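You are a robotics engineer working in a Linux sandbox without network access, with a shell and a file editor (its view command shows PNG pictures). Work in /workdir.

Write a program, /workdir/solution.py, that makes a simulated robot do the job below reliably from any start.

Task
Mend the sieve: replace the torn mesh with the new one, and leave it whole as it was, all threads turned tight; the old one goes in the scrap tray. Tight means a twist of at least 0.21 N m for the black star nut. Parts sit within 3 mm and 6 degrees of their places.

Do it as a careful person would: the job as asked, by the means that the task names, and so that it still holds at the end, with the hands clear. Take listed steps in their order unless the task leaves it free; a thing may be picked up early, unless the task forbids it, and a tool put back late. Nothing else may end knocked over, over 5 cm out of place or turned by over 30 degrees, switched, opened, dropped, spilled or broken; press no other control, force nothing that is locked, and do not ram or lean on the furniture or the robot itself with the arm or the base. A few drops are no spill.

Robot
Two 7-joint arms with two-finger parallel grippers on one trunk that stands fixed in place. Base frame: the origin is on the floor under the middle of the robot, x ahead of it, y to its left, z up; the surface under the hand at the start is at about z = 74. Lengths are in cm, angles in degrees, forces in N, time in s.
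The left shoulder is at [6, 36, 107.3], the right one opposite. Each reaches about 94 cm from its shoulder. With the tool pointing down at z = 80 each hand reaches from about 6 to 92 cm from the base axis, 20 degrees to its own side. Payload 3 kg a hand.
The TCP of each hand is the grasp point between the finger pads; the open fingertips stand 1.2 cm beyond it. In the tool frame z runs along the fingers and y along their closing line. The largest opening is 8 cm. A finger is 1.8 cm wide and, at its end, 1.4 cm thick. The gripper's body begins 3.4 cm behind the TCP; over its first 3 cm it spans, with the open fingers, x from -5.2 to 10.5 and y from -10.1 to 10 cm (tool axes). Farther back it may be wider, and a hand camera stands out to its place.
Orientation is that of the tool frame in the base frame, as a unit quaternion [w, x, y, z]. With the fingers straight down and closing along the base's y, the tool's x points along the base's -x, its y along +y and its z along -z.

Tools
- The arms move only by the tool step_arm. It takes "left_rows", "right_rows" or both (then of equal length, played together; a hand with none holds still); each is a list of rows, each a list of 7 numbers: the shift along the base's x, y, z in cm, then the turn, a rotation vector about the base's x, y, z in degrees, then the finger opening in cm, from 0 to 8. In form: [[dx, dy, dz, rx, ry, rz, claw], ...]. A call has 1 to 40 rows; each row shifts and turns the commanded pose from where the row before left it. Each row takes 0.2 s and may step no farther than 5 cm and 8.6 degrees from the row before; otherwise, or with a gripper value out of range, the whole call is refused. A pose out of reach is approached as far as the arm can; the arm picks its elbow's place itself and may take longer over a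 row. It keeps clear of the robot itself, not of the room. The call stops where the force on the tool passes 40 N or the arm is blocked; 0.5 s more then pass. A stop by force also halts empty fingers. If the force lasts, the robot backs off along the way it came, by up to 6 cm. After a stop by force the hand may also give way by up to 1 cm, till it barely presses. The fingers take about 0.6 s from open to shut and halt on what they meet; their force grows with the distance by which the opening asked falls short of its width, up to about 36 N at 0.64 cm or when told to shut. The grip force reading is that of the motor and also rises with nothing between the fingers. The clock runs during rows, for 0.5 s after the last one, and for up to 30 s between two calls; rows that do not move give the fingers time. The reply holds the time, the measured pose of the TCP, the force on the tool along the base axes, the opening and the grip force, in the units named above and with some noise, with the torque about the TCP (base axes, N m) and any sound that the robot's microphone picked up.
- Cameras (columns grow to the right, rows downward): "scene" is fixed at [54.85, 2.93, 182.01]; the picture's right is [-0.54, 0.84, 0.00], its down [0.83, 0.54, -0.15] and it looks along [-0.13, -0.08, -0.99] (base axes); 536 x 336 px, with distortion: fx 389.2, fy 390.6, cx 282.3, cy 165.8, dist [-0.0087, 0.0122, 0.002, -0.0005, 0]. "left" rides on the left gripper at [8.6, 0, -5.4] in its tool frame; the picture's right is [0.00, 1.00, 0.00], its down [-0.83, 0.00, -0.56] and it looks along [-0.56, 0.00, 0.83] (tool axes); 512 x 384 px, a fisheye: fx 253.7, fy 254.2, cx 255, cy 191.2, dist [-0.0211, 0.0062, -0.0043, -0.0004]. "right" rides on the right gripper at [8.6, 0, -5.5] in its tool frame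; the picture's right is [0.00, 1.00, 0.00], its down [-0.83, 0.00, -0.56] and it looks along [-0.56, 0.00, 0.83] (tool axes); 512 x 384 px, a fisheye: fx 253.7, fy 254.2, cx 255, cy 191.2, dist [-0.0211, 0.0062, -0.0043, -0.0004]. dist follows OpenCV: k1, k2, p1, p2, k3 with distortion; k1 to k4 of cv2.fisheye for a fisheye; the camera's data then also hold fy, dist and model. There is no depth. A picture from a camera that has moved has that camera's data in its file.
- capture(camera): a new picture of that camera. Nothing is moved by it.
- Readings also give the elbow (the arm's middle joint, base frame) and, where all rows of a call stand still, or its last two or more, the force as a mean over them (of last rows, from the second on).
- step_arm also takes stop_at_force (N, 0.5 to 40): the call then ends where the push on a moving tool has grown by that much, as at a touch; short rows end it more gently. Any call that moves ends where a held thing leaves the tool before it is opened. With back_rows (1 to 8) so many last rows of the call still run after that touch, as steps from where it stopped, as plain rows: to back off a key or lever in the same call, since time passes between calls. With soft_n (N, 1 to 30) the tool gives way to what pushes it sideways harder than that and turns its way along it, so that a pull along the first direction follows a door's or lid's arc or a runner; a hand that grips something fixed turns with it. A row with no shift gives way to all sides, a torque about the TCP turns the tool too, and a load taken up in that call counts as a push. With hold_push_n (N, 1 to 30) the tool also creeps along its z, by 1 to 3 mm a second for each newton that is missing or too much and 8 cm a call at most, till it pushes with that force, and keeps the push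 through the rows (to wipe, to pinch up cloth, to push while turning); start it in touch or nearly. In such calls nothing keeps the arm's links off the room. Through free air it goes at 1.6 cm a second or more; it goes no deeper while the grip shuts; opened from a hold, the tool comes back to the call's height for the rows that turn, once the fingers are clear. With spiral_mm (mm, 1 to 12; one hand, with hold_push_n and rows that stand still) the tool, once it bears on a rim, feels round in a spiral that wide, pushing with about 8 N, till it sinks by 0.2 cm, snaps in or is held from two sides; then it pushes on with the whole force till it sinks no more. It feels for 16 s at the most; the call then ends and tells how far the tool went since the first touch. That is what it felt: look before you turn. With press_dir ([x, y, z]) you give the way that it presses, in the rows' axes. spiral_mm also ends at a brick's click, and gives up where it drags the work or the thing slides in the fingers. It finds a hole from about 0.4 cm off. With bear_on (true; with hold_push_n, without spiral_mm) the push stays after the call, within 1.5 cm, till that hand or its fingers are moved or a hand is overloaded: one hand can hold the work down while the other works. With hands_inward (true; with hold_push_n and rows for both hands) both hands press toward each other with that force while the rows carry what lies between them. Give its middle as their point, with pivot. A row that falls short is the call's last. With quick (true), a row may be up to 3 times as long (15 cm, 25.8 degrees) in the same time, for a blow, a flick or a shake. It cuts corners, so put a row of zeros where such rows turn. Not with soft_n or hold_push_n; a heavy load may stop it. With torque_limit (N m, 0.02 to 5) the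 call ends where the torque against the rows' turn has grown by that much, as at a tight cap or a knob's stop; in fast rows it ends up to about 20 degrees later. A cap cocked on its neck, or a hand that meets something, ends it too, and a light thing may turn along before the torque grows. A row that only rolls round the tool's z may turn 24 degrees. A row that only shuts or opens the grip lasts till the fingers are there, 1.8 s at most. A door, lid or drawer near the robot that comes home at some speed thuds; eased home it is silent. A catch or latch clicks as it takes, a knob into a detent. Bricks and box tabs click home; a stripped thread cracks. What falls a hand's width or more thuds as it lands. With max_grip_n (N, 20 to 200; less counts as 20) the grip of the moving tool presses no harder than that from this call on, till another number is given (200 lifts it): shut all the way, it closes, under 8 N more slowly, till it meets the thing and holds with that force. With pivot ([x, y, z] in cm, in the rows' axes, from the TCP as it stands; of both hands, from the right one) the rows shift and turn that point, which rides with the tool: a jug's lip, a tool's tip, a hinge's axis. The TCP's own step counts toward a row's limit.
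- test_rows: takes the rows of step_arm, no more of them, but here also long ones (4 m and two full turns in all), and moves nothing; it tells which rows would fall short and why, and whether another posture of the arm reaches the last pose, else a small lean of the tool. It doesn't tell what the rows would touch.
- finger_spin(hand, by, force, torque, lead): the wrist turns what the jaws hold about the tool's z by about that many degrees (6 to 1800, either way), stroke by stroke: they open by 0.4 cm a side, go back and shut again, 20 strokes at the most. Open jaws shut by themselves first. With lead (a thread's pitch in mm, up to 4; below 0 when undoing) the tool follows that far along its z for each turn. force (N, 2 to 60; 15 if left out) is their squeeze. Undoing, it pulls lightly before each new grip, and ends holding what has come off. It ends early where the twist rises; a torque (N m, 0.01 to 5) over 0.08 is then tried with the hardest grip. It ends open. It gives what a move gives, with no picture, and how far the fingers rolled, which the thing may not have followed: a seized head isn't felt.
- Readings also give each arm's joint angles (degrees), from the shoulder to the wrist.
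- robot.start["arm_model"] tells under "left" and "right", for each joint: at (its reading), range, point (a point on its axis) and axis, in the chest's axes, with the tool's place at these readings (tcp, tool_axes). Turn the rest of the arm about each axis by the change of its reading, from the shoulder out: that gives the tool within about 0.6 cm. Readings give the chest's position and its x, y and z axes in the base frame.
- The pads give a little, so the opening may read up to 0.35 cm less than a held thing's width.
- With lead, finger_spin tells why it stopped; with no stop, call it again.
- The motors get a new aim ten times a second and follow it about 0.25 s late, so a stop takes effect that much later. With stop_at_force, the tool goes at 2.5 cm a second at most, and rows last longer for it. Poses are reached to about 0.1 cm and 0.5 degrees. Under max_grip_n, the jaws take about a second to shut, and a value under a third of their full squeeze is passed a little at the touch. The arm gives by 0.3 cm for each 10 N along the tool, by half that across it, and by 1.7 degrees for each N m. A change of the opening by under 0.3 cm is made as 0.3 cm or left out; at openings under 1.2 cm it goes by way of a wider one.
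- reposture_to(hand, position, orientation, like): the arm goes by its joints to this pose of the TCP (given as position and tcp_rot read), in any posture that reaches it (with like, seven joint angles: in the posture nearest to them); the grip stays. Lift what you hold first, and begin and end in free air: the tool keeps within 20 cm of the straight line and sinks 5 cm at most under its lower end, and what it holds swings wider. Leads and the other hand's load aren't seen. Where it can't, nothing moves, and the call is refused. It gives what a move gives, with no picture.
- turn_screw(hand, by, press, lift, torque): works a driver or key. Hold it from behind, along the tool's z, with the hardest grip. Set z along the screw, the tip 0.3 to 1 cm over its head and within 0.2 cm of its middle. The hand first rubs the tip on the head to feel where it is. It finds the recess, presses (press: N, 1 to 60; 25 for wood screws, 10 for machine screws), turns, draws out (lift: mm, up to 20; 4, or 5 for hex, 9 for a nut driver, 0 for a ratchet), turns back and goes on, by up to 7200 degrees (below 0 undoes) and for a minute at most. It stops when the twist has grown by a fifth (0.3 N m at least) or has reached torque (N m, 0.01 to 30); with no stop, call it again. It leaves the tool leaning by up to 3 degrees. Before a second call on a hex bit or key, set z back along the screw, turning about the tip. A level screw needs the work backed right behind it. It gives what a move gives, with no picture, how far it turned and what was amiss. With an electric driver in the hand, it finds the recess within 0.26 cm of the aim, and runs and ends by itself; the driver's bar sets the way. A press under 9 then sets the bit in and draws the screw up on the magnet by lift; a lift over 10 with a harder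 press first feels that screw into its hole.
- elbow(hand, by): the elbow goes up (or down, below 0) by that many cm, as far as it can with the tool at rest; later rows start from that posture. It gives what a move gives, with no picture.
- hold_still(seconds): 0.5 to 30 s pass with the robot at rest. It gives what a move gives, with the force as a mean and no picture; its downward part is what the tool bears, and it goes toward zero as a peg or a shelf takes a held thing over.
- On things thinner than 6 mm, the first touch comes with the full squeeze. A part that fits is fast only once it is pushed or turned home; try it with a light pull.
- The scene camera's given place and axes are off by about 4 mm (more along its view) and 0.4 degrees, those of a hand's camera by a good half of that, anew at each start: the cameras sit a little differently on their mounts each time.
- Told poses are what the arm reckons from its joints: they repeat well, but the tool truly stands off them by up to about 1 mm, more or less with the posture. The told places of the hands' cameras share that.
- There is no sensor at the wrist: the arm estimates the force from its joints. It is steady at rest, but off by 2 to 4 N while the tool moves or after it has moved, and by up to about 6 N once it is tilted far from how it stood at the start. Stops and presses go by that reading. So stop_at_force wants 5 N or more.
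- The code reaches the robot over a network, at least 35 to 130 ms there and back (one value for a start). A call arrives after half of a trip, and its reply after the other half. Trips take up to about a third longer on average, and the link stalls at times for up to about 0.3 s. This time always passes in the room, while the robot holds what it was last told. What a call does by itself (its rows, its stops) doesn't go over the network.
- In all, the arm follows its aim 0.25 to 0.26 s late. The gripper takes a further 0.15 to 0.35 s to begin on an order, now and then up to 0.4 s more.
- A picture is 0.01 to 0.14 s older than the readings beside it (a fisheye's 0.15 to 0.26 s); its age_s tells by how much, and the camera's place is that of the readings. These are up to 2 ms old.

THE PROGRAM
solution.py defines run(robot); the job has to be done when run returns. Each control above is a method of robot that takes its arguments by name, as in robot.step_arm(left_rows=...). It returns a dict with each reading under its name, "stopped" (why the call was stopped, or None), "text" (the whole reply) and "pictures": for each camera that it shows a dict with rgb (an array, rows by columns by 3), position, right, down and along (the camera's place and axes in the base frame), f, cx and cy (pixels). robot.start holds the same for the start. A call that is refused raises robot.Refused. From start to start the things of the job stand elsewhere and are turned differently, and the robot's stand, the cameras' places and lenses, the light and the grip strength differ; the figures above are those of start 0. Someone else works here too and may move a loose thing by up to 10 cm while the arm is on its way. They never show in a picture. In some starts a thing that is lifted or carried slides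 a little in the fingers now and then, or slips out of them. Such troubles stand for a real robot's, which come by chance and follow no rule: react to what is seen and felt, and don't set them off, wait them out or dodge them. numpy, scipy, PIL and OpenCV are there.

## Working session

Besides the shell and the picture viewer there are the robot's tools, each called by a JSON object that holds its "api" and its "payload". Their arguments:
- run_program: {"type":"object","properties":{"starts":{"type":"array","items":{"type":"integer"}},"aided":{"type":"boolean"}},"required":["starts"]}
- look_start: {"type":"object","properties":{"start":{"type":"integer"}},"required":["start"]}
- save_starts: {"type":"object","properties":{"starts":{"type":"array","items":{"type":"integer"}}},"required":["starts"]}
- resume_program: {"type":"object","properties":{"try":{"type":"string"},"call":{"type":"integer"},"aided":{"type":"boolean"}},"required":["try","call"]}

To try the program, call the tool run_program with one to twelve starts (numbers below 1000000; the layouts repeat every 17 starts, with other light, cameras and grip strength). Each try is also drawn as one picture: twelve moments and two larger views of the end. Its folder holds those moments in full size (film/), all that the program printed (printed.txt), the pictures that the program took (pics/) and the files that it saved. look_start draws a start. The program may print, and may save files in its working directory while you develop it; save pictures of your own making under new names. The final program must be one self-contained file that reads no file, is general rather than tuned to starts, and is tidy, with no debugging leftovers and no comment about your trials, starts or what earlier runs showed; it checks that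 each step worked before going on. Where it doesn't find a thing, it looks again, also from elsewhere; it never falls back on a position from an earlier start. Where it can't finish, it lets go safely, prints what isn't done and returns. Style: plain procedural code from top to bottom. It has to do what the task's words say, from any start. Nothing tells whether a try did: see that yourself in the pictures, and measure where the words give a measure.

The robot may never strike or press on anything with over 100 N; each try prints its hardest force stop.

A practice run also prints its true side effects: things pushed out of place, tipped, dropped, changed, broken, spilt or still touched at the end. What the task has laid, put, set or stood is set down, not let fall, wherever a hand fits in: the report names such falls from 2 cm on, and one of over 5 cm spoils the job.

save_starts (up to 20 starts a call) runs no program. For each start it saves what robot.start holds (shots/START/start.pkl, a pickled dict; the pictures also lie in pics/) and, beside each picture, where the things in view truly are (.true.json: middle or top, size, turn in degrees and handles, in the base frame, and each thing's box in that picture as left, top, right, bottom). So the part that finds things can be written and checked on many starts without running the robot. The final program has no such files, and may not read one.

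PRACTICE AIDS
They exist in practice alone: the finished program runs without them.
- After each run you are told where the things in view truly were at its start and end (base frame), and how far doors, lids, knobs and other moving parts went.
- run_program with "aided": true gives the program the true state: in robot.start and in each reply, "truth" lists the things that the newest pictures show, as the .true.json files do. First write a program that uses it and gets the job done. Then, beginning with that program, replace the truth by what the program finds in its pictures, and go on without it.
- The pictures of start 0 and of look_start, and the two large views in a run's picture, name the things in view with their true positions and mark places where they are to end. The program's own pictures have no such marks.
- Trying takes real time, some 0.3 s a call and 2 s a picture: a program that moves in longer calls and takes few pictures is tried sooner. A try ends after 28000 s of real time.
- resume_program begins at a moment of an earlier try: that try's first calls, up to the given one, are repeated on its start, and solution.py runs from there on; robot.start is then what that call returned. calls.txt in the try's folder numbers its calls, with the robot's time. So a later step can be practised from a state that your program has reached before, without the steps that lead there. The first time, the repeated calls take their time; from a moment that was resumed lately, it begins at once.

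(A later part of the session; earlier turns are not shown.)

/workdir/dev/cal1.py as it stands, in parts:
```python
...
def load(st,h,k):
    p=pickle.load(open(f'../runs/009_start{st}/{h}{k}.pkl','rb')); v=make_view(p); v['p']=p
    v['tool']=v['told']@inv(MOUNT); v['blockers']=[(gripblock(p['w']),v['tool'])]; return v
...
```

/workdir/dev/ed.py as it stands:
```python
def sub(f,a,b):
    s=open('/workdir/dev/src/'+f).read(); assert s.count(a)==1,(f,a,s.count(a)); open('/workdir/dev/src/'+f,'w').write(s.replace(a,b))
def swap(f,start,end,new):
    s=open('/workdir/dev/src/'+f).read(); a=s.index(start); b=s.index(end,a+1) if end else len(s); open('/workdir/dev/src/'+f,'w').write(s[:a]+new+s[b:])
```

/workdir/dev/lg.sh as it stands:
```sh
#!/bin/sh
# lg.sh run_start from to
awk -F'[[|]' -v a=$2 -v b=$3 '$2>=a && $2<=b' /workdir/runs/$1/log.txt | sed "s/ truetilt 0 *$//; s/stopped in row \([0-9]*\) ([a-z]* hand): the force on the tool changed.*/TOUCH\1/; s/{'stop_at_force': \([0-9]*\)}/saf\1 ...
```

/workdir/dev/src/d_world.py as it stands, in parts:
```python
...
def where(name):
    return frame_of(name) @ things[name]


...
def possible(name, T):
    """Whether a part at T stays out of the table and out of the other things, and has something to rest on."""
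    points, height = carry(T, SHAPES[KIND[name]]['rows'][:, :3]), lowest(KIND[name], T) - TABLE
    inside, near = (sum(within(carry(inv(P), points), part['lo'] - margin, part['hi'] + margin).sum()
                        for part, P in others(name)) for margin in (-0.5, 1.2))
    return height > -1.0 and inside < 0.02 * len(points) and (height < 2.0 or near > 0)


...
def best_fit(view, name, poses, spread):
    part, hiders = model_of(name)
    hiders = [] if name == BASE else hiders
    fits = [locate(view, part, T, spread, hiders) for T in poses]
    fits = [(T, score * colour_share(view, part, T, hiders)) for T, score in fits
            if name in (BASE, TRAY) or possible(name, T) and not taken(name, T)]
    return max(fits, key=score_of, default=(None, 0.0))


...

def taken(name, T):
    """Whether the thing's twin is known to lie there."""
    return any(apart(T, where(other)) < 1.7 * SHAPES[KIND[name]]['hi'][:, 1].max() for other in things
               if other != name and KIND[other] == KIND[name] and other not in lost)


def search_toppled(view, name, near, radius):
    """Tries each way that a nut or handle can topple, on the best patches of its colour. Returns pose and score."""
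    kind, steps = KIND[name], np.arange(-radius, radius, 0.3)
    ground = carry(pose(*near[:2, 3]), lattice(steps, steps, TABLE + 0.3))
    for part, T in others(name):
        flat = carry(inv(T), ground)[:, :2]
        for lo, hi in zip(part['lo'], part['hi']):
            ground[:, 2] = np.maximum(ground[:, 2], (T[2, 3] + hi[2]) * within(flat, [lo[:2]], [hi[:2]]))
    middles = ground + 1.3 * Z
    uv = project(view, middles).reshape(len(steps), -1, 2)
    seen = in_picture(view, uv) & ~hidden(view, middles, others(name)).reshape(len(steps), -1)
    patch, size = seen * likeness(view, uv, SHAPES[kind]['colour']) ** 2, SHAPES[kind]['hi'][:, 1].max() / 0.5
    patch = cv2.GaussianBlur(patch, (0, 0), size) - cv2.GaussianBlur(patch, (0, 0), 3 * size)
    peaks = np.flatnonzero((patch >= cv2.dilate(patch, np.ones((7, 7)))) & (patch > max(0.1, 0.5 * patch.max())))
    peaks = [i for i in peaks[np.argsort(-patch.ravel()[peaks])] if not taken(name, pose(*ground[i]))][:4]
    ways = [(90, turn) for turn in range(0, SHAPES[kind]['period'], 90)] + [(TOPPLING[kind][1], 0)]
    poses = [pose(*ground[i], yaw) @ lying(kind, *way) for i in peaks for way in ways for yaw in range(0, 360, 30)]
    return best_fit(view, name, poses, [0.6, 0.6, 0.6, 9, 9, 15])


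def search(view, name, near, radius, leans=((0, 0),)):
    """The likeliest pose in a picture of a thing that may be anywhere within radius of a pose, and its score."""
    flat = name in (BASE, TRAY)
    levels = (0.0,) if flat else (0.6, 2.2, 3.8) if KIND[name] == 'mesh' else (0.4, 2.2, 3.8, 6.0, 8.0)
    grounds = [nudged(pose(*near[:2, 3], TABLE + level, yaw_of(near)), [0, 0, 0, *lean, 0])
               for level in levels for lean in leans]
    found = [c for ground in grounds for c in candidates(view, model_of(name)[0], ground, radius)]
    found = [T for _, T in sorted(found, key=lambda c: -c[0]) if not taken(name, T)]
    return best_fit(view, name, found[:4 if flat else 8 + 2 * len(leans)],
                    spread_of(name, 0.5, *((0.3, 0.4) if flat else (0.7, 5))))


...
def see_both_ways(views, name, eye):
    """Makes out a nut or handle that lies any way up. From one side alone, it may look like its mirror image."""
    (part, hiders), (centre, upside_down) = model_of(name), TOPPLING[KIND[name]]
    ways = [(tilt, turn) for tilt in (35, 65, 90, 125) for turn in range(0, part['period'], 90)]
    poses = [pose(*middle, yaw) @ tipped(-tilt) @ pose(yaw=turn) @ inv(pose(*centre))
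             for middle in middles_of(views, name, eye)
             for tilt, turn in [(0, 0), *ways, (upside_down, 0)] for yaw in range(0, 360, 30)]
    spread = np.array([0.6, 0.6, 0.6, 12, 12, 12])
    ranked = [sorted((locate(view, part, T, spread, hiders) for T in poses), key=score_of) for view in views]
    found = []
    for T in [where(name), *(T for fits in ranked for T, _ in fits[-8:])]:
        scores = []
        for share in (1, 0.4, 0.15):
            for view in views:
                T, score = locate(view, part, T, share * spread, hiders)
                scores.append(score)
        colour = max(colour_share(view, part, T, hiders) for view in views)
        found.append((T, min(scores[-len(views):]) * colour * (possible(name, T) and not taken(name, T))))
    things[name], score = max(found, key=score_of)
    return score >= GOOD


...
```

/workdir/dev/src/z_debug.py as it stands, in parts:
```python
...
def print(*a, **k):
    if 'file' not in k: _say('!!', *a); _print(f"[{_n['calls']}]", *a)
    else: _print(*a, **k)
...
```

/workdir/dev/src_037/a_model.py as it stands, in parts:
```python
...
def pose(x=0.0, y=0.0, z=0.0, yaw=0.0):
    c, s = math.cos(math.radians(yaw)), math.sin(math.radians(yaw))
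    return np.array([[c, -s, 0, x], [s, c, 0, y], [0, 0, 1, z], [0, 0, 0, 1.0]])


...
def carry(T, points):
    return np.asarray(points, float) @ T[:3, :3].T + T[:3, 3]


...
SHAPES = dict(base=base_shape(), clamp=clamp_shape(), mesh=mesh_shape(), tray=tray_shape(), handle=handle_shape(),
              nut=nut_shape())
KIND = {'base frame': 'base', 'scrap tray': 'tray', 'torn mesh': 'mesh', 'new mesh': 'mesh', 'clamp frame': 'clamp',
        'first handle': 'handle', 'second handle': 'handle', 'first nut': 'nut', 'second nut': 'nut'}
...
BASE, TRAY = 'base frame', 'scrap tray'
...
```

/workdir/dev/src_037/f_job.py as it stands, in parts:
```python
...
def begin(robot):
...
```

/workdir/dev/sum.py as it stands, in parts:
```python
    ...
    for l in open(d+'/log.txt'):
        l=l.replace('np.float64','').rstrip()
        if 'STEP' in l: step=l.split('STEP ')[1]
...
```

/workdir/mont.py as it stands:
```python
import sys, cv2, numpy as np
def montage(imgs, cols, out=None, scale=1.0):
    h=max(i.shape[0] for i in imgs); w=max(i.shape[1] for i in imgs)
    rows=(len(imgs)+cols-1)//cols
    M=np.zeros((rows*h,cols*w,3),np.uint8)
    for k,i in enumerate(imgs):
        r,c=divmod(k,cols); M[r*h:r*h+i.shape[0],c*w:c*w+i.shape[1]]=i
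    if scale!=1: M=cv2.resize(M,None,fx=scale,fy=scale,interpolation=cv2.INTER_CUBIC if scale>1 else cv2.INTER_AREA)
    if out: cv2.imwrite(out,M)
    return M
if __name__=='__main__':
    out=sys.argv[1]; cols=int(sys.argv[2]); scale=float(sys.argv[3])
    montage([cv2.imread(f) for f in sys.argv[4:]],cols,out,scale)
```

```bash
cd /workdir && python - <<'E'
exec(open('dev/ed.py').read())
swap('d_world.py','def taken(name, T):','def search_toppled(','''def taken(view, name, T):
    """Whether the thing's twin is known to lie on the camera's line of sight to T."""
    part, eye = SHAPES[KIND[name]], view['T'][:3, 3]
    twins = [where(other) for other in things if other != name and KIND[other] == KIND[name] and other not in lost]
    ray, *rays = (carry(P, part['face']).mean(0) - eye for P in (T, *twins))
    return any(np.linalg.norm(np.cross(ray, other)) < 1.4 * part['hi'][:, 1].max() * np.linalg.norm(ray)
               for other in rays)


''')
sub('d_world.py',"possible(name, T) and not taken(name, T)]","possible(name, T) and not taken(view, name, T)]")
sub('d_world.py',"if not taken(name, pose(*ground[i]))]","if not taken(view, name, pose(*ground[i]))]")
sub('d_world.py',"key=lambda c: -c[0]) if not taken(name, T)]","key=lambda c: -c[0]) if not taken(view, name, T)]")
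sub('d_world.py',"(possible(name, T) and not taken(name, T))","(possible(name, T) and not taken(views[0], name, T))")
E
grep -n 'taken(' dev/src/*.py; ./mk.sh; awk 'length>120{print FILENAME": "FNR}' dev/src/[a-y]_*.py; grep -l begin dev/t*.py; ls shots | wc -l
```

```text
dev/src/d_world.py:127:            if name in (BASE, TRAY) or possible(name, T) and not taken(view, name, T)]
dev/src/d_world.py:135:def taken(view, name, T):
dev/src/d_world.py:158:    peaks = [i for i in peaks[np.argsort(-patch.ravel()[peaks])] if not taken(view, name, pose(*ground[i]))][:4]
dev/src/d_world.py:171:    found = [T for _, T in sorted(found, key=lambda c: -c[0]) if not taken(view, name, T)]
dev/src/d_world.py:207:        found.append((T, min(scores[-len(views):]) * colour * (possible(name, T) and not taken(views[0], name, T))))
1721 solution.py
dev/t3.py
17
```

```bash
cd /workdir && n=$(grep '!! Trying' runs/033_start1009/log.txt | head -1 | sed 's/^\[\([0-9]*\).*/\1/'); sh dev/lg.sh 033_start1009 $((n-14)) $((n+14)) 210; cat dev/t3.py | head -30
```

```text
[387|583s] step l n17 [51.58 25.36 84.97] aim (51.62 25.35 85.06 y81.9 t0.0) F[-0.6 0.7 1.9] w4.03 j3 7.3 
[388|583s] see base [0.84] (56.45 16.41 74.01 y118.3 t0.0) 
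[388|583s] see first nut [0.65] (51.68 25.37 81.70 y3.4 t0.1) 
[389|585s] step l n4 [51.68 25.36 83.19] aim (51.69 25.38 83.35 y81.9 t0.0) F[-1.8 0.1 2.1] w4.03 j3 6.8 saf7 
[390|586s] step l n1 [51.69 25.36 83.19] aim (51.69 25.38 83.29 y81.9 t0.0) F[-1.6 0.1 2.3] w2.85 j3 6.8 
[391|589s] step l n12 [51.65 25.38 83.1] aim (51.71 25.32 83.19 y161.9 t0.0) F[0.7 0.7 1.6] w2.85 j3 55.5 
[392|593s] step l n17 [51.73 25.4 84.88] aim (51.71 25.32 84.95 y81.9 t0.0) F[0.1 -1.0 2.8] w4.03 j3 15.4 
[393|593s] see base [0.79] (56.41 16.43 74.02 y118.3 t0.0) 
[393|593s] see first nut [0.76] (51.64 25.39 81.61 y83.5 t0.0) 
[394|595s] step l n4 [51.61 25.45 83.12] aim (51.63 25.38 83.22 y81.9 t0.0) F[1.2 -2.2 3.7] w4.03 j3 14.4 saf7 
[395|596s] step l n1 [51.63 25.45 83.13] aim (51.63 25.38 83.22 y81.9 t0.0) F[1.4 -2.5 4.0] w2.91 j3 14.4 
[396|600s] step l n12 [51.59 25.36 83.06] aim (51.68 25.31 83.12 y161.9 t0.0) F[0.9 -1.0 5.5] w2.91 j3 61.2 
[397|604s] step l n17 [51.57 25.33 84.77] aim (51.68 25.31 84.87 y81.8 t0.0) F[-2.3 -1.0 2.4] w4.0 j3 17.9 
[398|604s] see base [0.77] (56.37 16.39 74.02 y118.3 t0.0) 
[398|604s] see first nut [0.74] (51.60 25.34 81.54 y165.3 t0.0) 
[399|606s] step l n4 [51.55 25.34 83.06] aim (51.66 25.35 83.14 y81.8 t0.0) F[-0.1 -1.2 3.0] w4.0 j3 19.0 saf7 
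[400|607s] step l n1 [51.55 25.35 83.08] aim (51.65 25.35 83.14 y81.8 t0.0) F[0.3 -1.3 3.5] w2.88 j3 19.0 
[401|610s] step l n12 [51.71 25.37 83.01] aim (51.73 25.31 83.05 y161.8 t0.0) F[-1.5 -1.4 1.0] w2.88 j3 59.8 stopped in row 12 (left hand): the force on the tool passed its limit at 40 N (the readings are from 
[401|610s] !! Trying again: stopped in row 12 (left hand): the force on the tool passed its limit at 40 N (the readings are from after the stop); the commanded pose is now the measured one
[402|612s] step l n1 [51.7 25.37 83.01] aim (51.71 25.37 83.01 y-160.9 t0.3) F[-0.9 -0.9 0.7] w3.69 j3 59.8 
[403|613s] step l n2 [51.71 25.4 87.93] aim (51.71 25.37 88.00 y-160.9 t0.3) F[1.0 0.8 1.9] w3.69 j3 72.8 
[404|616s] step l n16 [51.66 25.39 84.73] aim (51.71 25.37 84.80 y81.9 t0.0) F[-0.3 -2.5 2.8] w3.97 j3 23.2 
[405|616s] see base [0.78] (56.39 16.43 74.02 y117.9 t0.0) 
[405|616s] see first nut [0.67] (51.66 25.38 81.46 y-79.0 t0.0) 
[406|618s] step l n4 [51.65 25.41 83.03] aim (51.71 25.46 83.05 y81.9 t0.0) F[0.3 -1.9 2.9] w3.97 j3 21.5 saf7 
[407|620s] step l n1 [51.67 25.43 83.03] aim (51.71 25.46 83.05 y81.9 t0.0) F[0.5 -2.2 3.1] w2.7 j3 21.5 
[408|622s] step l n10 [51.67 25.4 83.0] aim (51.67 25.43 83.02 y-3.9 t0.0) F[-0.4 -1.6 4.2] w2.7 j3 36.3 
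[409|625s] step l n9 [51.62 25.44 84.83] aim (51.67 25.43 84.78 y82.0 t0.0) F[0.7 -1.7 1.3] w4.0 j3 25.3 
[410|625s] see base [0.79] (56.34 16.44 73.99 y118.1 t0.0) 
[410|625s] see first nut [0.7] (51.57 25.38 81.41 y-163.6 t0.0) 
[411|627s] step l n4 [51.65 25.35 83.01] aim (51.58 25.37 82.98 y81.9 t0.0) F[0.9 -0.6 3.0] w4.0 j3 23.3 saf7 
[412|628s] step l n1 [51.63 25.35 83.01] aim (51.58 25.37 82.98 y81.9 t0.0) F[0.9 -0.6 3.0] w2.7 j3 23.4 
[413|630s] step l n6 [51.55 25.35 84.76] aim (51.58 25.37 84.76 y81.9 t0.0) F[1.1 -1.2 2.7] w4.0 j3 25.1 
[414|630s] see base [0.77] (56.35 16.49 74.02 y118.2 t0.0) 
[414|630s] see first nut [0.7] (51.57 25.40 81.44 y-165.5 t0.1) 
[415|632s] step l n4 [51.6 25.4 82.95] aim (51.58 25.44 82.97 y81.9 t0.0) F[1.5 -3.1 2.9] w4.0 j3 23.0 saf7 
exec(open('/workdir/dev/lib.py').read())
class R: pass
ims=[]
for st in map(int,sys.argv[1:]):
    r=R(); r.start=pickle.load(open(f'/workdir/shots/{st}/start.pkl','rb')); t0=time.time(); begin(r)
    t1=time.time()
    im=np.repeat((table['votes']>0).reshape(GRID_ROWS,-1,1),3,2).astype(np.uint8)*110+40; im=cv2.resize(im,None,fx=3,fy=3,interpolation=0)
    try:
        table['kept']=free_place('clamp frame')
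        for n in (*NUTS,*HANDLES,'clamp frame'): T=free_place(n); things[n],carrier[n]=T,None
        c=plan('torn mesh',[where(TRAY)@pose(z=.4,yaw=t) for t in(0,180)]); c2=plan('new mesh',[seat_of('new mesh')@pose(yaw=t) for t in(0,180)])
        print(st,lost,c and c[0],c2 and c2[0],round(t1-t0,1),round(time.time()-t1,1))
    except GiveUp as e: print(st,e)
    for n in things:
        for p in carry(where(n),SHAPES[KIND[n]]['rows'][:,:3]): cv2.circle(im,(int((p[1]+42.5)*3),int((p[0]-24.5)*3)),0,dict(nut=(0,0,0),handle=(0,255,0),tray=(0,0,255),mesh=(255,255,255)).get(KIND[n],(0,200,255)),-1)
    ims.append(im)
montage(ims,4,'/workdir/view/a.png')
```

```bash
cd /workdir && cat > dev/t24.py <<'E'
exec(open('/workdir/dev/lib.py').read())
class R: pass
for st in sorted(map(int,os.listdir('/workdir/shots'))):
    r=R(); r.start=pickle.load(open(f'/workdir/shots/{st}/start.pkl','rb')); t0=time.time(); begin(r)
    tr={}
    for f in glob.glob(f'/workdir/shots/{st}/**/*.true.json',recursive=True):
        j=json.load(open(f)); 
        for x in (j['things'] if isinstance(j,dict) else j):
            if 'centre' in x: tr[x['name']]=x['centre']
    print(st,lost,[round(float(np.hypot(*(where(n)[:2,3]-tr[m][:2]))),2) for n,m in ((BASE,'sieve base frame'),(TRAY,TRAY),('new mesh','new mesh'))],round(time.time()-t0,1))
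E
python dev/t24.py
```

```text
0 set() [0.63, 0.24, 0.41] 7.0
1 set() [0.59, 0.56, 0.59] 5.4
2 set() [0.55, 0.97, 0.44] 5.4
3 set() [0.34, 0.47, 0.33] 5.4
4 set() [0.42, 0.68, 0.34] 5.8
5 set() [0.15, 0.41, 0.17] 5.4
6 set() [0.08, 0.36, 0.23] 5.4
7 set() [0.08, 0.27, 0.19] 5.3
8 set() [0.03, 0.7, 0.39] 5.3
9 set() [0.24, 0.13, 0.1] 7.1
10 set() [0.28, 1.14, 0.34] 5.3
11 set() [0.38, 1.39, 0.41] 5.7
12 set() [0.28, 0.61, 0.06] 6.2
13 set() [0.25, 0.68, 0.18] 6.3
14 set() [0.28, 0.37, 0.42] 5.6
15 set() [0.34, 0.51, 0.31] 7.3
16 set() [0.38, 0.71, 0.35] 8.1
```

{"api": "run_program", "payload": {"starts": [1012,1013,1014,1015,1016,1017,1018,1019,1020,1021,1022,1023]}}

```text
start 1012: the program ran to its end; ended at 900 s after 629 calls; force stops 0; side effects: none; picture: runs/039_start1012/film.png
truly, at the start (base frame, cm): sieve base frame middle [62.6, 11.6, 78.6], turned -73.0 degrees; new mesh middle [59.7, 47.4, 76.4], turned -62.0 degrees; sieve clamp frame middle [62.6, 11.6, 78.9], turned -73.0 degrees; green sieve handle middle [59.1, 22.8, 81.3], turned 107.0 degrees; green sieve handle middle [66.1, 0.4, 81.3], turned -73.0 degrees; black star nut middle [59.6, 21.2, 82.1], turned -73.0 degrees; black star nut middle [65.6, 1.9, 82.1], turned -73.0 degrees; torn mesh middle [62.6, 11.6, 77.5], turned -73.0 degrees; scrap tray top [53.8, -20.6, 74.4], turned -99.0 degrees; mesh board middle [60.2, 44.8, 75.1], turned -93.0 degrees; scrap tray middle [53.8, -20.6, 75.7], turned -99.0 degrees
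truly, at the end (base frame, cm): sieve base frame middle [62.0, 11.5, 78.6], turned -84.0 degrees; new mesh middle [62.1, 11.4, 77.5], turned -84.0 degrees; sieve clamp frame middle [62.0, 11.4, 78.9], turned -84.0 degrees; green sieve handle middle [60.8, 23.2, 81.3], turned 94.0 degrees; green sieve handle middle [63.1, -0.1, 81.3], turned -84.0 degrees; black star nut middle [61.0, 21.6, 82.1], turned -136.0 degrees; black star nut middle [63.0, 1.5, 82.1], turned -87.0 degrees; torn mesh middle [53.7, -21.0, 75.9], turned -99.0 degrees; scrap tray top [53.8, -20.6, 74.4], turned -99.0 degrees
[626] The sieve is mended.

start 1013: the program ran to its end; ended at 1024 s after 739 calls; force stops 2, the hardest at 40 N; side effects: none; picture: runs/039_start1013/film.png
truly, at the start (base frame, cm): sieve base frame middle [47.6, 14.4, 78.6], turned -85.0 degrees; new mesh middle [54.4, 41.6, 76.4], turned 115.0 degrees; sieve clamp frame middle [47.6, 14.4, 78.9], turned -85.0 degrees; green sieve handle middle [46.6, 26.1, 81.3], turned 95.0 degrees; green sieve handle middle [48.6, 2.8, 81.3], turned -85.0 degrees; black star nut middle [46.8, 24.5, 82.1], turned -85.0 degrees; black star nut middle [48.4, 4.4, 82.1], turned -85.0 degrees; torn mesh middle [47.6, 14.4, 77.5], turned -85.0 degrees; scrap tray top [48.3, -15.6, 74.4], turned -113.0 degrees; scrap tray middle [48.3, -15.6, 75.7], turned -113.0 degrees; mesh board middle [52.4, 50.5, 75.1], turned -83.0 degrees
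truly, at the end (base frame, cm): sieve base frame middle [47.3, 14.3, 78.6], turned -102.0 degrees; new mesh middle [47.4, 14.3, 77.5], turned 78.0 degrees; sieve clamp frame middle [47.4, 14.3, 78.9], turned -102.0 degrees; green sieve handle middle [49.8, 25.8, 81.3], turned 78.0 degrees; green sieve handle middle [44.8, 2.9, 81.3], turned -104.0 degrees; black star nut middle [49.4, 24.2, 82.1], turned 113.0 degrees; black star nut middle [45.2, 4.4, 82.1], turned 163.0 degrees; torn mesh middle [48.2, -15.7, 75.9], turned -113.0 degrees; scrap tray top [48.3, -15.6, 74.4], turned -113.0 degrees
[304] Trying again: the first handle slipped out of the fingers
[533] Trying again: stopped in row 1 (left hand): the force on the tool passed its limit at 40 N (the readings are from after the stop); the commanded pose is now the measured one
[534] While getting clear: stopped in row 1 (left hand): the force on the tool passed its limit at 40 N (the readings are from after the stop); the commanded pose is now the measured one
[736] The sieve is mended.

start 1014: the program ran to its end; ended at 952 s after 664 calls; force stops 0; side effects: none; picture: runs/039_start1014/film.png
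truly, at the start (base frame, cm): sieve base frame middle [56.1, 18.3, 78.6], turned -69.0 degrees; new mesh middle [52.1, 58.6, 76.4], turned -161.0 degrees; sieve clamp frame middle [56.1, 18.3, 78.9], turned -69.0 degrees; green sieve handle middle [51.8, 29.2, 81.3], turned 111.0 degrees; green sieve handle middle [60.4, 7.4, 81.3], turned -69.0 degrees; black star nut middle [52.4, 27.7, 82.1], turned -69.0 degrees; black star nut middle [59.8, 8.9, 82.1], turned -69.0 degrees; torn mesh middle [56.1, 18.3, 77.5], turned -69.0 degrees; scrap tray top [52.3, -16.5, 74.4], turned -89.0 degrees; scrap tray middle [52.3, -16.5, 75.7], turned -89.0 degrees; mesh board middle [51.8, 52.7, 75.1], turned -84.0 degrees
truly, at the end (base frame, cm): sieve base frame middle [56.2, 17.9, 78.6], turned -79.0 degrees; new mesh middle [56.2, 17.9, 77.5], turned 101.0 degrees; sieve clamp frame middle [56.2, 17.9, 78.9], turned -79.0 degrees; green sieve handle middle [53.9, 29.4, 81.3], turned 100.0 degrees; green sieve handle middle [58.6, 6.4, 81.3], turned -79.0 degrees; black star nut middle [54.2, 27.8, 82.1], turned 177.0 degrees; black star nut middle [58.2, 8.0, 82.1], turned -169.0 degrees; torn mesh middle [52.2, -13.5, 75.9], turned -89.0 degrees; scrap tray top [52.3, -16.5, 74.4], turned -89.0 degrees
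[661] The sieve is mended.

start 1015: the program ran to its end; ended at 978 s after 691 calls; force stops 0; side effects: none; picture: runs/039_start1015/film.png
truly, at the start (base frame, cm): sieve base frame middle [54.9, 13.3, 78.6], turned -75.0 degrees; new mesh middle [55.6, 44.1, 76.4], turned -67.0 degrees; sieve clamp frame middle [54.9, 13.3, 78.9], turned -75.0 degrees; green sieve handle middle [52.0, 24.6, 81.3], turned 105.0 degrees; green sieve handle middle [57.9, 1.9, 81.3], turned -75.0 degrees; black star nut middle [52.4, 23.0, 82.1], turned -75.0 degrees; black star nut middle [57.5, 3.5, 82.1], turned -75.0 degrees; torn mesh middle [54.9, 13.3, 77.5], turned -75.0 degrees; scrap tray top [60.9, -20.0, 74.4], turned -86.0 degrees; scrap tray middle [60.9, -20.0, 75.7], turned -86.0 degrees; mesh board middle [59.7, 48.4, 75.1], turned -87.0 degrees
truly, at the end (base frame, cm): sieve base frame middle [55.3, 13.3, 78.6], turned -85.0 degrees; new mesh middle [55.3, 13.3, 77.5], turned -85.0 degrees; sieve clamp frame middle [55.2, 13.2, 78.9], turned -85.0 degrees; green sieve handle middle [54.3, 24.9, 81.3], turned 94.0 degrees; green sieve handle middle [56.3, 1.6, 81.3], turned -85.0 degrees; black star nut middle [54.5, 23.3, 82.1], turned 169.0 degrees; black star nut middle [56.2, 3.2, 82.1], turned -176.0 degrees; torn mesh middle [60.9, -20.0, 75.9], turned -86.0 degrees; scrap tray top [60.9, -20.0, 74.4], turned -86.0 degrees
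[225] Trying again: the clamp frame slipped out of the fingers
[688] The sieve is mended.

start 1016: the program ran to its end; ended at 989 s after 702 calls; force stops 0; side effects: none; picture: runs/039_start1016/film.png
truly, at the start (base frame, cm): sieve base frame middle [68.4, 10.5, 78.6], turned -133.0 degrees; new mesh middle [68.6, 38.4, 76.4], turned -3.0 degrees; sieve clamp frame middle [68.4, 10.5, 78.9], turned -133.0 degrees; green sieve handle middle [76.3, 19.1, 81.3], turned 47.0 degrees; green sieve handle middle [60.4, 2.0, 81.3], turned -133.0 degrees; black star nut middle [75.2, 18.0, 82.1], turned -133.0 degrees; black star nut middle [61.5, 3.1, 82.1], turned -133.0 degrees; torn mesh middle [68.4, 10.5, 77.5], turned -133.0 degrees; scrap tray top [62.6, -19.6, 74.4], turned -98.0 degrees; mesh board middle [70.9, 45.6, 75.1], turned -110.0 degrees; scrap tray middle [62.6, -19.6, 75.7], turned -98.0 degrees
truly, at the end (base frame, cm): sieve base frame middle [66.8, 12.3, 78.6], turned -168.0 degrees; new mesh middle [66.9, 12.2, 77.5], turned 12.0 degrees; sieve clamp frame middle [66.9, 12.2, 78.9], turned -168.0 degrees; green sieve handle middle [78.3, 14.8, 81.3], turned 11.0 degrees; green sieve handle middle [55.4, 9.7, 81.3], turned -168.0 degrees; black star nut middle [76.7, 14.4, 82.1], turned 66.0 degrees; black star nut middle [57.0, 10.1, 82.1], turned 98.0 degrees; torn mesh middle [62.6, -19.7, 75.9], turned -98.0 degrees; scrap tray top [62.6, -19.6, 74.4], turned -98.0 degrees
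[545] Trying again: the second nut needed another grip
[699] The sieve is mended.

start 1017: the program ran to its end; ended at 905 s after 635 calls; force stops 0; side effects: none; picture: runs/039_start1017/film.png
truly, at the start (base frame, cm): sieve base frame middle [70.2, 5.0, 78.6], turned -128.0 degrees; new mesh middle [58.0, 32.8, 76.4], turned -52.0 degrees; sieve clamp frame middle [70.2, 5.0, 78.9], turned -128.0 degrees; green sieve handle middle [77.5, 14.2, 81.3], turned 52.0 degrees; green sieve handle middle [63.0, -4.2, 81.3], turned -128.0 degrees; black star nut middle [76.5, 12.9, 82.1], turned -128.0 degrees; black star nut middle [64.0, -2.9, 82.1], turned -128.0 degrees; torn mesh middle [70.2, 5.0, 77.5], turned -128.0 degrees; scrap tray top [62.7, -23.2, 74.4], turned -89.0 degrees; scrap tray middle [62.7, -23.2, 75.7], turned -89.0 degrees; mesh board middle [59.4, 36.6, 75.1], turned -87.0 degrees
truly, at the end (base frame, cm): sieve base frame middle [69.9, 5.1, 78.6], turned -141.0 degrees; new mesh middle [69.9, 5.1, 77.5], turned -141.0 degrees; sieve clamp frame middle [69.8, 5.1, 78.9], turned -141.0 degrees; green sieve handle middle [79.0, 12.5, 81.3], turned 37.0 degrees; green sieve handle middle [60.7, -2.2, 81.3], turned -142.0 degrees; black star nut middle [77.7, 11.4, 82.1], turned 150.0 degrees; black star nut middle [62.0, -1.2, 82.1], turned 162.0 degrees; torn mesh middle [62.7, -22.6, 75.9], turned -89.0 degrees; scrap tray top [62.7, -23.2, 74.4], turned -89.0 degrees
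[632] The sieve is mended.

start 1018: the program ran to its end; ended at 962 s after 666 calls; force stops 0; side effects: none; picture: runs/039_start1018/film.png
truly, at the start (base frame, cm): sieve base frame middle [61.7, 15.3, 78.6], turned -64.0 degrees; new mesh middle [72.6, 46.5, 76.4], turned 61.0 degrees; sieve clamp frame middle [61.7, 15.3, 78.9], turned -64.0 degrees; green sieve handle middle [56.6, 25.8, 81.3], turned 116.0 degrees; green sieve handle middle [66.8, 4.7, 81.3], turned -64.0 degrees; black star nut middle [57.3, 24.4, 82.1], turned -64.0 degrees; black star nut middle [66.1, 6.2, 82.1], turned -64.0 degrees; torn mesh middle [61.7, 15.3, 77.5], turned -64.0 degrees; scrap tray top [63.7, -13.5, 74.4], turned -94.0 degrees; scrap tray middle [63.7, -13.5, 75.7], turned -94.0 degrees; mesh board middle [64.0, 52.8, 75.1], turned -98.0 degrees
truly, at the end (base frame, cm): sieve base frame middle [61.9, 15.1, 78.6], turned -76.0 degrees; new mesh middle [62.0, 15.0, 77.5], turned 104.0 degrees; sieve clamp frame middle [62.0, 15.0, 78.9], turned -77.0 degrees; green sieve handle middle [59.3, 26.5, 81.3], turned 102.0 degrees; green sieve handle middle [64.7, 3.7, 81.3], turned -77.0 degrees; black star nut middle [59.6, 24.9, 82.1], turned -176.0 degrees; black star nut middle [64.3, 5.3, 82.1], turned -174.0 degrees; torn mesh middle [63.6, -13.4, 75.9], turned -94.0 degrees; scrap tray top [63.7, -13.5, 74.4], turned -94.0 degrees
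[663] The sieve is mended.

start 1019: the program ran to its end; ended at 937 s after 685 calls; force stops 0; side effects: none; picture: runs/039_start1019/film.png
truly, at the start (base frame, cm): sieve base frame middle [50.4, 4.8, 78.6], turned -114.0 degrees; new mesh middle [53.2, 44.9, 76.4], turned -55.0 degrees; sieve clamp frame middle [50.4, 4.8, 78.9], turned -114.0 degrees; green sieve handle middle [55.2, 15.5, 81.3], turned 66.0 degrees; green sieve handle middle [45.6, -5.9, 81.3], turned -114.0 degrees; black star nut middle [54.5, 14.0, 82.1], turned -114.0 degrees; black star nut middle [46.3, -4.4, 82.1], turned -114.0 degrees; torn mesh middle [50.4, 4.8, 77.5], turned -114.0 degrees; scrap tray top [57.6, -27.1, 74.4], turned -111.0 degrees; scrap tray middle [57.6, -27.1, 75.7], turned -111.0 degrees; mesh board middle [56.9, 43.4, 75.1], turned -95.0 degrees
truly, at the end (base frame, cm): sieve base frame middle [50.4, 4.9, 78.6], turned -125.0 degrees; new mesh middle [50.6, 5.0, 77.5], turned -125.0 degrees; sieve clamp frame middle [50.5, 5.0, 78.9], turned -125.0 degrees; green sieve handle middle [57.2, 14.6, 81.3], turned 54.0 degrees; green sieve handle middle [43.7, -4.7, 81.3], turned -126.0 degrees; black star nut middle [56.2, 13.2, 82.1], turned 69.0 degrees; black star nut middle [44.7, -3.4, 82.1], turned 133.0 degrees; torn mesh middle [57.1, -27.1, 75.9], turned -112.0 degrees; scrap tray top [57.6, -27.1, 74.4], turned -111.0 degrees
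[682] The sieve is mended.

start 1020: the program ran to its end; ended at 941 s after 673 calls; force stops 0; side effects: none; picture: runs/039_start1020/film.png
truly, at the start (base frame, cm): sieve base frame middle [64.5, 6.7, 78.6], turned -91.0 degrees; new mesh middle [51.5, 35.4, 76.4], turned -163.0 degrees; sieve clamp frame middle [64.5, 6.7, 78.9], turned -91.0 degrees; green sieve handle middle [64.8, 18.4, 81.3], turned 89.0 degrees; green sieve handle middle [64.3, -5.0, 81.3], turned -91.0 degrees; black star nut middle [64.8, 16.8, 82.1], turned -91.0 degrees; black star nut middle [64.3, -3.4, 82.1], turned -91.0 degrees; torn mesh middle [64.5, 6.7, 77.5], turned -91.0 degrees; scrap tray top [48.0, -24.1, 74.4], turned -89.0 degrees; scrap tray middle [48.0, -24.1, 75.7], turned -89.0 degrees; mesh board middle [54.9, 46.5, 75.1], turned -74.0 degrees
truly, at the end (base frame, cm): sieve base frame middle [63.8, 6.7, 78.6], turned -107.0 degrees; new mesh middle [63.7, 6.7, 77.5], turned 73.0 degrees; sieve clamp frame middle [63.7, 6.6, 78.9], turned -107.0 degrees; green sieve handle middle [67.2, 17.9, 81.3], turned 71.0 degrees; green sieve handle middle [60.2, -4.5, 81.3], turned -108.0 degrees; black star nut middle [66.7, 16.4, 82.1], turned 131.0 degrees; black star nut middle [60.8, -3.0, 82.1], turned 118.0 degrees; torn mesh middle [48.0, -22.0, 75.9], turned -89.0 degrees; scrap tray top [48.0, -24.1, 74.4], turned -89.0 degrees
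[670] The sieve is mended.

start 1021: the program ran to its end; ended at 932 s after 657 calls; force stops 0; side effects: none; picture: runs/039_start1021/film.png
truly, at the start (base frame, cm): sieve base frame middle [58.6, 12.6, 78.6], turned -112.0 degrees; new mesh middle [64.6, 47.1, 76.4], turned -148.0 degrees; sieve clamp frame middle [58.6, 12.6, 78.9], turned -112.0 degrees; green sieve handle middle [62.9, 23.5, 81.3], turned 68.0 degrees; green sieve handle middle [54.2, 1.7, 81.3], turned -112.0 degrees; black star nut middle [62.3, 22.0, 82.1], turned -112.0 degrees; black star nut middle [54.8, 3.2, 82.1], turned -112.0 degrees; torn mesh middle [58.6, 12.6, 77.5], turned -112.0 degrees; scrap tray top [54.0, -16.6, 74.4], turned -100.0 degrees; scrap tray middle [54.0, -16.6, 75.7], turned -100.0 degrees; mesh board middle [57.7, 46.4, 75.1], turned -103.0 degrees
truly, at the end (base frame, cm): sieve base frame middle [58.5, 12.6, 78.6], turned -126.0 degrees; new mesh middle [58.6, 12.6, 77.5], turned -126.0 degrees; sieve clamp frame middle [58.5, 12.6, 78.9], turned -126.0 degrees; green sieve handle middle [65.5, 22.1, 81.3], turned 52.0 degrees; green sieve handle middle [51.7, 3.1, 81.3], turned -127.0 degrees; black star nut middle [64.4, 20.8, 82.1], turned 107.0 degrees; black star nut middle [52.6, 4.4, 82.1], turned 144.0 degrees; torn mesh middle [54.1, -16.0, 75.9], turned -100.0 degrees; scrap tray top [54.0, -16.6, 74.4], turned -100.0 degrees
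[244] Trying again: the new mesh is not where it was
[654] The sieve is mended.

start 1022: the program ran to its end; ended at 987 s after 679 calls; force stops 0; side effects: none; picture: runs/039_start1022/film.png
truly, at the start (base frame, cm): sieve base frame middle [62.9, 16.9, 78.6], turned -93.0 degrees; new mesh middle [63.8, 43.0, 76.4], turned -10.0 degrees; sieve clamp frame middle [62.9, 16.9, 78.9], turned -93.0 degrees; green sieve handle middle [63.6, 28.5, 81.3], turned 87.0 degrees; green sieve handle middle [62.3, 5.2, 81.3], turned -93.0 degrees; black star nut middle [63.5, 26.9, 82.1], turned -93.0 degrees; black star nut middle [62.3, 6.8, 82.1], turned -93.0 degrees; torn mesh middle [62.9, 16.9, 77.5], turned -93.0 degrees; scrap tray top [63.1, -18.0, 74.4], turned -121.0 degrees; scrap tray middle [63.1, -18.0, 75.7], turned -121.0 degrees; mesh board middle [62.3, 52.8, 75.1], turned -104.0 degrees
truly, at the end (base frame, cm): sieve base frame middle [63.8, 17.2, 78.6], turned -104.0 degrees; new mesh middle [63.9, 17.3, 77.5], turned -104.0 degrees; sieve clamp frame middle [63.8, 17.3, 78.9], turned -104.0 degrees; green sieve handle middle [66.7, 28.6, 81.3], turned 75.0 degrees; green sieve handle middle [61.0, 5.9, 81.3], turned -105.0 degrees; black star nut middle [66.2, 27.1, 82.1], turned -174.0 degrees; black star nut middle [61.4, 7.4, 82.1], turned 166.0 degrees; torn mesh middle [62.9, -18.1, 75.9], turned -120.0 degrees; scrap tray top [63.1, -18.0, 74.4], turned -121.0 degrees
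[302] Trying again: the first handle is not where it was
[676] The sieve is mended.

start 1023: the program ran to its end; ended at 1016 s after 709 calls; force stops 0; side effects: none; picture: runs/039_start1023/film.png
truly, at the start (base frame, cm): sieve base frame middle [62.5, 15.4, 78.6], turned -63.0 degrees; new mesh middle [59.7, 51.1, 76.4], turned -148.0 degrees; sieve clamp frame middle [62.5, 15.4, 78.9], turned -63.0 degrees; green sieve handle middle [57.1, 25.8, 81.3], turned 117.0 degrees; green sieve handle middle [67.9, 5.0, 81.3], turned -63.0 degrees; black star nut middle [57.8, 24.4, 82.1], turned -63.0 degrees; black star nut middle [67.1, 6.5, 82.1], turned -63.0 degrees; torn mesh middle [62.5, 15.4, 77.5], turned -63.0 degrees; scrap tray top [59.7, -17.8, 74.4], turned -70.0 degrees; scrap tray middle [59.7, -17.8, 75.7], turned -70.0 degrees; mesh board middle [63.9, 52.9, 75.1], turned -82.0 degrees
truly, at the end (base frame, cm): sieve base frame middle [62.7, 16.2, 78.6], turned -70.0 degrees; new mesh middle [62.8, 16.1, 77.5], turned 110.0 degrees; sieve clamp frame middle [62.7, 16.2, 78.9], turned -70.0 degrees; green sieve handle middle [58.8, 27.2, 81.3], turned 109.0 degrees; green sieve handle middle [66.7, 5.1, 81.3], turned -70.0 degrees; black star nut middle [59.3, 25.7, 82.1], turned -163.0 degrees; black star nut middle [66.1, 6.6, 82.1], turned -167.0 degrees; torn mesh middle [59.5, -17.7, 75.9], turned -70.0 degrees; scrap tray top [59.7, -17.8, 74.4], turned -70.0 degrees
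[706] The sieve is mended.
```

```bash
cd /workdir; grep 'STEP\|see base\|!!' runs/039_start1016/log.txt | awk '/tighten first/{p=1} p' | sed 's/see base frame//; s/np.float64//g' | awk '{printf "%s | ", $0}' | sed 's/  */ /g; s/ t0\.[0-9])//g; s/ 7[34]\.[0-9]* y/ y/g; s/|[0-9]*s\]/]/g' | fold -w 230
```

```text
[355] STEP tighten first nut | [357] [0.82] (68.38 10.54 y47.1 | [362] [0.81] (68.41 10.57 y46.9 | [367] [0.81] (68.43 10.67 y46.8 | [372] [0.81] (68.44 10.71 y46.8 | [377] [0.82] (68.44 10.69 y46.6 | [382] [0.82] (68.40 10.68 y46
.7 | [387] [0.79] (68.42 10.65 y46.5 | [392] [0.76] (68.42 10.70 y46.7 | [397] [0.75] (68.34 10.67 y46.8 | [401] [0.78] (68.34 10.67 y46.9 | [405] [0.72] (68.37 10.67 y47.1 | [409] [0.71] (68.33 10.69 y47.1 | [411] [0.69] (68.33 1
0.66 y47.1 | [413] [0.67] (68.37 10.70 y47.0 | [415] [0.7] (68.36 10.67 y47.1 | [417] [0.72] (68.36 10.69 y47.1 | [419] [0.7] (68.35 10.66 y47.2 | [421] [0.74] (68.37 10.65 y47.1 | [423] [0.74] (68.36 10.68 y46.9 | [425] [0.76] (6
8.36 10.68 y47.0 | [427] [0.81] (68.41 10.67 y47.2 | [429] [0.87] (68.39 10.65 y47.1 | [431] [0.88] (68.39 10.65 y47.1 | [433] [0.88] (68.40 10.65 y47.1 | [435] [0.85] (68.40 10.62 y47.1 | [437] [0.82] (68.38 10.64 y47.1 | [439] [
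0.7] (68.37 10.63 y47.0 | [441] [0.7] (68.41 10.62 y47.1 | [443] [0.68] (68.39 10.61 y47.1 | [445] [0.7] (68.44 10.58 y47.1 | [447] [0.64] (68.38 10.60 y47.1 | [449] [0.66] (68.38 10.57 y47.0 | [451] [0.64] (68.37 10.57 y46.9 | [4
53] [0.65] (68.33 10.63 y47.2 | [455] [0.72] (68.34 10.53 y47.0 | [457] [0.73] (68.36 10.53 y47.0 | [459] [0.77] (68.34 10.52 y47.0 | [461] [0.8] (68.33 10.52 y47.0 | [463] [0.82] (68.33 10.52 y47.0 | [465] [0.78] (68.31 10.50 y47
.0 | [467] [0.75] (68.32 10.52 y47.0 | [469] [0.73] (68.35 10.52 y47.0 | [471] [0.73] (68.33 10.51 y46.9 | [473] [0.71] (68.33 10.55 y46.9 | [475] [0.75] (68.29 10.64 y46.1 | [477] [0.78] (68.28 10.66 y45.8 | [479] [0.74] (68.26 1
0.67 y45.7 | [481] [0.76] (68.25 10.68 y45.7 | [483] [0.77] (68.25 10.70 y45.7 | [485] [0.8] (68.27 10.70 y45.7 | [487] [0.82] (68.23 10.74 y45.5 | [489] [0.85] (68.22 10.73 y45.6 | [491] [0.79] (68.23 10.73 y45.6 | [493] [0.77] (
68.13 10.80 y44.9 | [495] [0.77] (67.93 11.00 y43.1 | [497] [0.74] (67.73 11.27 y41.1 | [499] [0.72] (67.26 11.89 y36.2 | [501] [0.8] (67.35 11.98 y36.2 | [505] [0.68] (67.33 11.98 y36.5 | [509] [0.7] (67.29 11.99 y36.3 | [513] [0
.75] (67.32 11.99 y36.4 | [517] [0.73] (67.30 12.00 y36.5 | [519] [0.72] (67.28 12.01 y36.3 | [521] [0.7] (67.02 12.32 y33.6 | [523] [0.71] (66.70 13.00 y29.1 | [525] [0.71] (66.32 13.88 y23.6 | [528] STEP put_on second nut | [545
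] !! Trying again: the second nut needed another grip | [557] [0.63] (66.22 13.80 y23.2 | [559] [0.64] (66.22 13.81 y23.3 | [566] [0.72] (66.21 13.84 y23.1 | [566] STEP tighten second nut | [568] [0.81] (66.19 13.85 y23.1 | [573] 
[0.81] (66.25 13.89 y22.9 | [578] [0.8] (66.23 13.82 y23.1 | [583] [0.81] (66.36 13.81 y22.9 | [588] [0.82] (66.28 13.82 y22.6 | [593] [0.8] (66.31 13.75 y22.8 | [598] [0.8] (66.44 13.76 y22.7 | [603] [0.82] (66.30 13.80 y22.2 | [
608] [0.82] (66.27 13.79 y22.2 | [612] [0.81] (66.24 13.81 y22.1 | [616] [0.8] (66.26 13.79 y22.1 | [618] [0.78] (66.27 13.81 y22.1 | [620] [0.81] (66.27 13.81 y22.1 | [622] [0.8] (66.28 13.80 y22.1 | [624] [0.79] (66.30 13.79 y22
.1 | [626] [0.78] (66.29 13.79 y22.2 | [628] [0.76] (66.28 13.79 y22.1 | [630] [0.8] (66.28 13.79 y22.2 | [632] [0.77] (66.30 13.79 y22.1 | [634] [0.76] (66.31 13.77 y22.1 | [636] [0.78] (66.31 13.76 y22.0 | [638] [0.8] (66.30 13.
77 y22.0 | [640] [0.8] (66.30 13.77 y22.0 | [642] [0.76] (66.31 13.75 y22.0 | [644] [0.78] (66.31 13.75 y22.0 | [646] [0.76] (66.31 13.73 y22.1 | [648] [0.74] (66.32 13.75 y22.1 | [650] [0.72] (66.30 13.73 y22.0 | [652] [0.75] (66
.26 13.74 y22.0 | [654] [0.65] (66.29 13.71 y22.0 | [656] [0.7] (66.29 13.75 y22.2 | [658] [0.73] (66.27 13.74 y22.2 | [660] [0.71] (66.29 13.72 y22.1 | [662] [0.75] (66.28 13.67 y21.9 | [664] [0.73] (66.28 13.66 y22.0 | [666] [0.
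63] (66.25 13.68 y22.0 | [668] [0.82] (66.25 13.66 y21.9 | [670] [0.77] (66.24 13.69 y22.0 | [672] [0.78] (66.24 13.69 y22.0 | [674] [0.75] (66.25 13.70 y21.9 | [676] [0.75] (66.25 13.69 y21.9 | [678] [0.69] (66.25 13.62 y21.5 | [
680] [0.71] (66.25 13.63 y21.4 | [682] [0.72] (66.34 13.64 y21.1 | [684] [0.71] (66.74 13.16 y17.7 | [686] [0.72] (66.77 12.70 y15.5 | [688] [0.73] (66.89 12.26 y12.2 | [691] STEP inspect | [696] [0.77] (67.02 12.33 y12.1 | [699] 
[0.73] (67.00 12.24 y12.1 | [699] !! The sieve is mended. | 
```

```bash
cd /workdir && sh dev/lg.sh 039_start1013 505 545 200
```

```text
[505|745s] step l n1 [46.17 24.09 82.77] aim (46.23 24.17 82.68 y-110.2 t0.0) F[-6.9 -1.5 17.4] w2.73 j3 47.5 
[506|745s] see base [0.77] (47.44 14.12 74.04 y95.9 t0.0) 
[507|746s] step l n1 [46.16 24.1 82.76] aim (46.23 24.17 82.77 y-116.2 t0.0) F[-4.0 -3.3 11.1] w2.73 j3 48.4 
[508|746s] see base [0.77] (47.38 14.12 74.03 y95.8 t0.0) 
[509|748s] step l n1 [46.21 24.17 82.75] aim (46.23 24.17 82.77 y-122.2 t0.0) F[-3.1 -0.7 10.7] w2.73 j3 49.3 
[510|748s] see base [0.79] (47.41 14.17 74.04 y95.6 t0.0) 
[511|749s] step l n1 [46.2 24.18 82.74] aim (46.23 24.17 82.76 y-128.2 t0.0) F[-2.3 0.3 10.4] w2.73 j3 50.2 
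[512|749s] see base [0.78] (47.38 14.18 74.04 y95.6 t0.0) 
[513|750s] step l n1 [46.2 24.19 82.73] aim (46.23 24.17 82.75 y-134.2 t0.0) F[-0.7 -0.2 9.4] w2.73 j3 51.0 
[514|750s] see base [0.77] (47.37 14.18 74.04 y95.6 t0.0) 
[515|752s] step l n1 [46.27 24.25 82.73] aim (46.23 24.17 82.72 y-140.2 t0.0) F[0.6 2.5 9.1] w2.73 j3 51.7 
[516|752s] see base [0.76] (47.28 14.23 74.04 y94.5 t0.0) 
[517|753s] step l n1 [46.28 24.23 82.69] aim (46.23 24.17 82.69 y-146.2 t0.0) F[0.8 0.7 8.7] w2.77 j3 52.6 
[518|753s] see base [0.75] (46.97 14.18 74.05 y92.8 t0.0) 
[519|754s] step l n1 [46.29 24.26 82.66] aim (46.23 24.17 82.65 y-152.2 t0.0) F[-0.3 0.8 9.2] w2.83 j3 53.1 
[520|754s] see base [0.73] (46.75 14.22 74.07 y91.4 t0.0) 
[521|756s] step l n1 [46.27 24.27 82.61] aim (46.23 24.17 82.62 y-158.2 t0.0) F[-0.5 2.3 8.7] w2.88 j3 54.2 
[522|756s] see base [0.69] (46.75 14.20 74.08 y91.4 t0.0) 
[523|757s] step l n1 [46.27 24.31 82.56] aim (46.23 24.17 82.58 y-164.2 t0.0) F[-2.0 1.6 9.8] w2.93 j3 55.0 
[524|757s] see base [0.71] (46.75 14.28 74.06 y91.4 t0.0) 
[525|759s] step l n1 [46.26 24.33 82.51] aim (46.23 24.21 82.56 y-170.2 t0.0) F[-0.9 1.4 8.4] w2.93 j3 55.9 
[526|759s] see base [0.74] (46.73 14.24 74.05 y91.3 t0.0) 
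[527|760s] step l n1 [46.2 24.33 82.5] aim (46.23 24.23 82.52 y-176.2 t0.0) F[-2.3 3.2 10.9] w2.93 j3 56.8 
[528|760s] see base [0.73] (46.66 14.24 74.07 y91.3 t0.0) 
[529|762s] step l n1 [46.24 24.35 82.5] aim (46.23 24.23 82.51 y177.8 t0.0) F[-0.5 0.8 1.6] w2.93 j3 57.7 
[530|762s] see base [0.75] (46.61 14.28 74.07 y90.8 t0.0) 
[531|763s] step l n1 [46.25 24.37 82.5] aim (46.23 24.25 82.41 y171.8 t0.0) F[0.9 1.7 4.6] w2.93 j3 58.6 
[532|763s] see base [0.77] (46.62 14.24 74.09 y90.7 t0.0) 
[533|765s] step l n1 [46.22 24.33 82.49] aim (46.23 24.27 82.31 y165.8 t0.0) F[0.5 1.4 1.1] w2.93 j3 59.6 stopped in row 1 (left hand): the force on the tool passed its limit at 40 N (the readings are
[533|765s] !! Trying again: stopped in row 1 (left hand): the force on the tool passed its limit at 40 N (the readings are from after the stop); the commanded pose is now the measured one
[534|766s] step l n1 [46.29 24.26 82.52] aim (46.22 24.33 82.49 y166.4 t0.2) F[0.2 5.2 6.1] w3.23 j3 59.7 stopped in row 1 (left hand): the force on the tool passed its limit at 40 N (the readings are
[534|766s] !! While getting clear: stopped in row 1 (left hand): the force on the tool passed its limit at 40 N (the readings are from after the stop); the commanded pose is now the measured one
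[535|771s] step l n17 [46.27 24.36 84.74] aim (46.29 24.26 84.74 y78.8 t0.0) F[1.3 0.6 0.3] w3.98 j3 26.0 
[536|771s] see base [0.79] (46.46 14.26 74.04 y89.8 t0.0) 
[536|771s] see first nut [0.77] (46.40 24.37 81.33 y-113.4 t0.1) 
[537|773s] step l n4 [46.45 24.38 82.94] aim (46.45 24.33 82.94 y78.9 t0.0) F[0.3 1.7 1.9] w3.98 j3 27.3 saf7 
[538|774s] step l n1 [46.45 24.39 82.94] aim (46.45 24.33 82.94 y78.9 t0.0) F[0.5 2.2 3.0] w2.91 j3 27.3 
[539|776s] step l n6 [46.41 24.43 84.64] aim (46.45 24.33 84.68 y78.9 t0.0) F[-0.2 1.6 0.9] w4.0 j3 29.7 
[540|776s] see base [0.74] (46.44 14.29 74.04 y89.9 t0.0) 
[540|776s] see first nut [0.77] (46.37 24.39 81.34 y-114.5 t0.1) 
[541|778s] step l n4 [46.37 24.39 82.87] aim (46.42 24.30 82.94 y79.0 t0.0) F[1.1 1.6 2.2] w4.0 j3 27.1 saf7 
[542|779s] step l n1 [46.37 24.4 82.88] aim (46.42 24.30 82.94 y79.0 t0.0) F[0.1 2.2 2.4] w2.91 j3 27.0 
[543|782s] step l n6 [46.35 24.37 84.62] aim (46.42 24.30 84.69 y63.9 t0.0) F[1.5 1.9 0.6] w4.0 j3 30.7 
[544|782s] see base [0.83] (46.44 14.29 74.03 y90.2 t0.0) 
[544|782s] see first nut [0.72] (46.34 24.39 81.34 y-116.8 t0.2) 
[545|784s] step l n4 [46.35 24.43 82.99] aim (46.43 24.33 82.99 y63.9 t0.0) F[0.1 1.5 1.1] w4.0 j3 28.2 saf7 
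```

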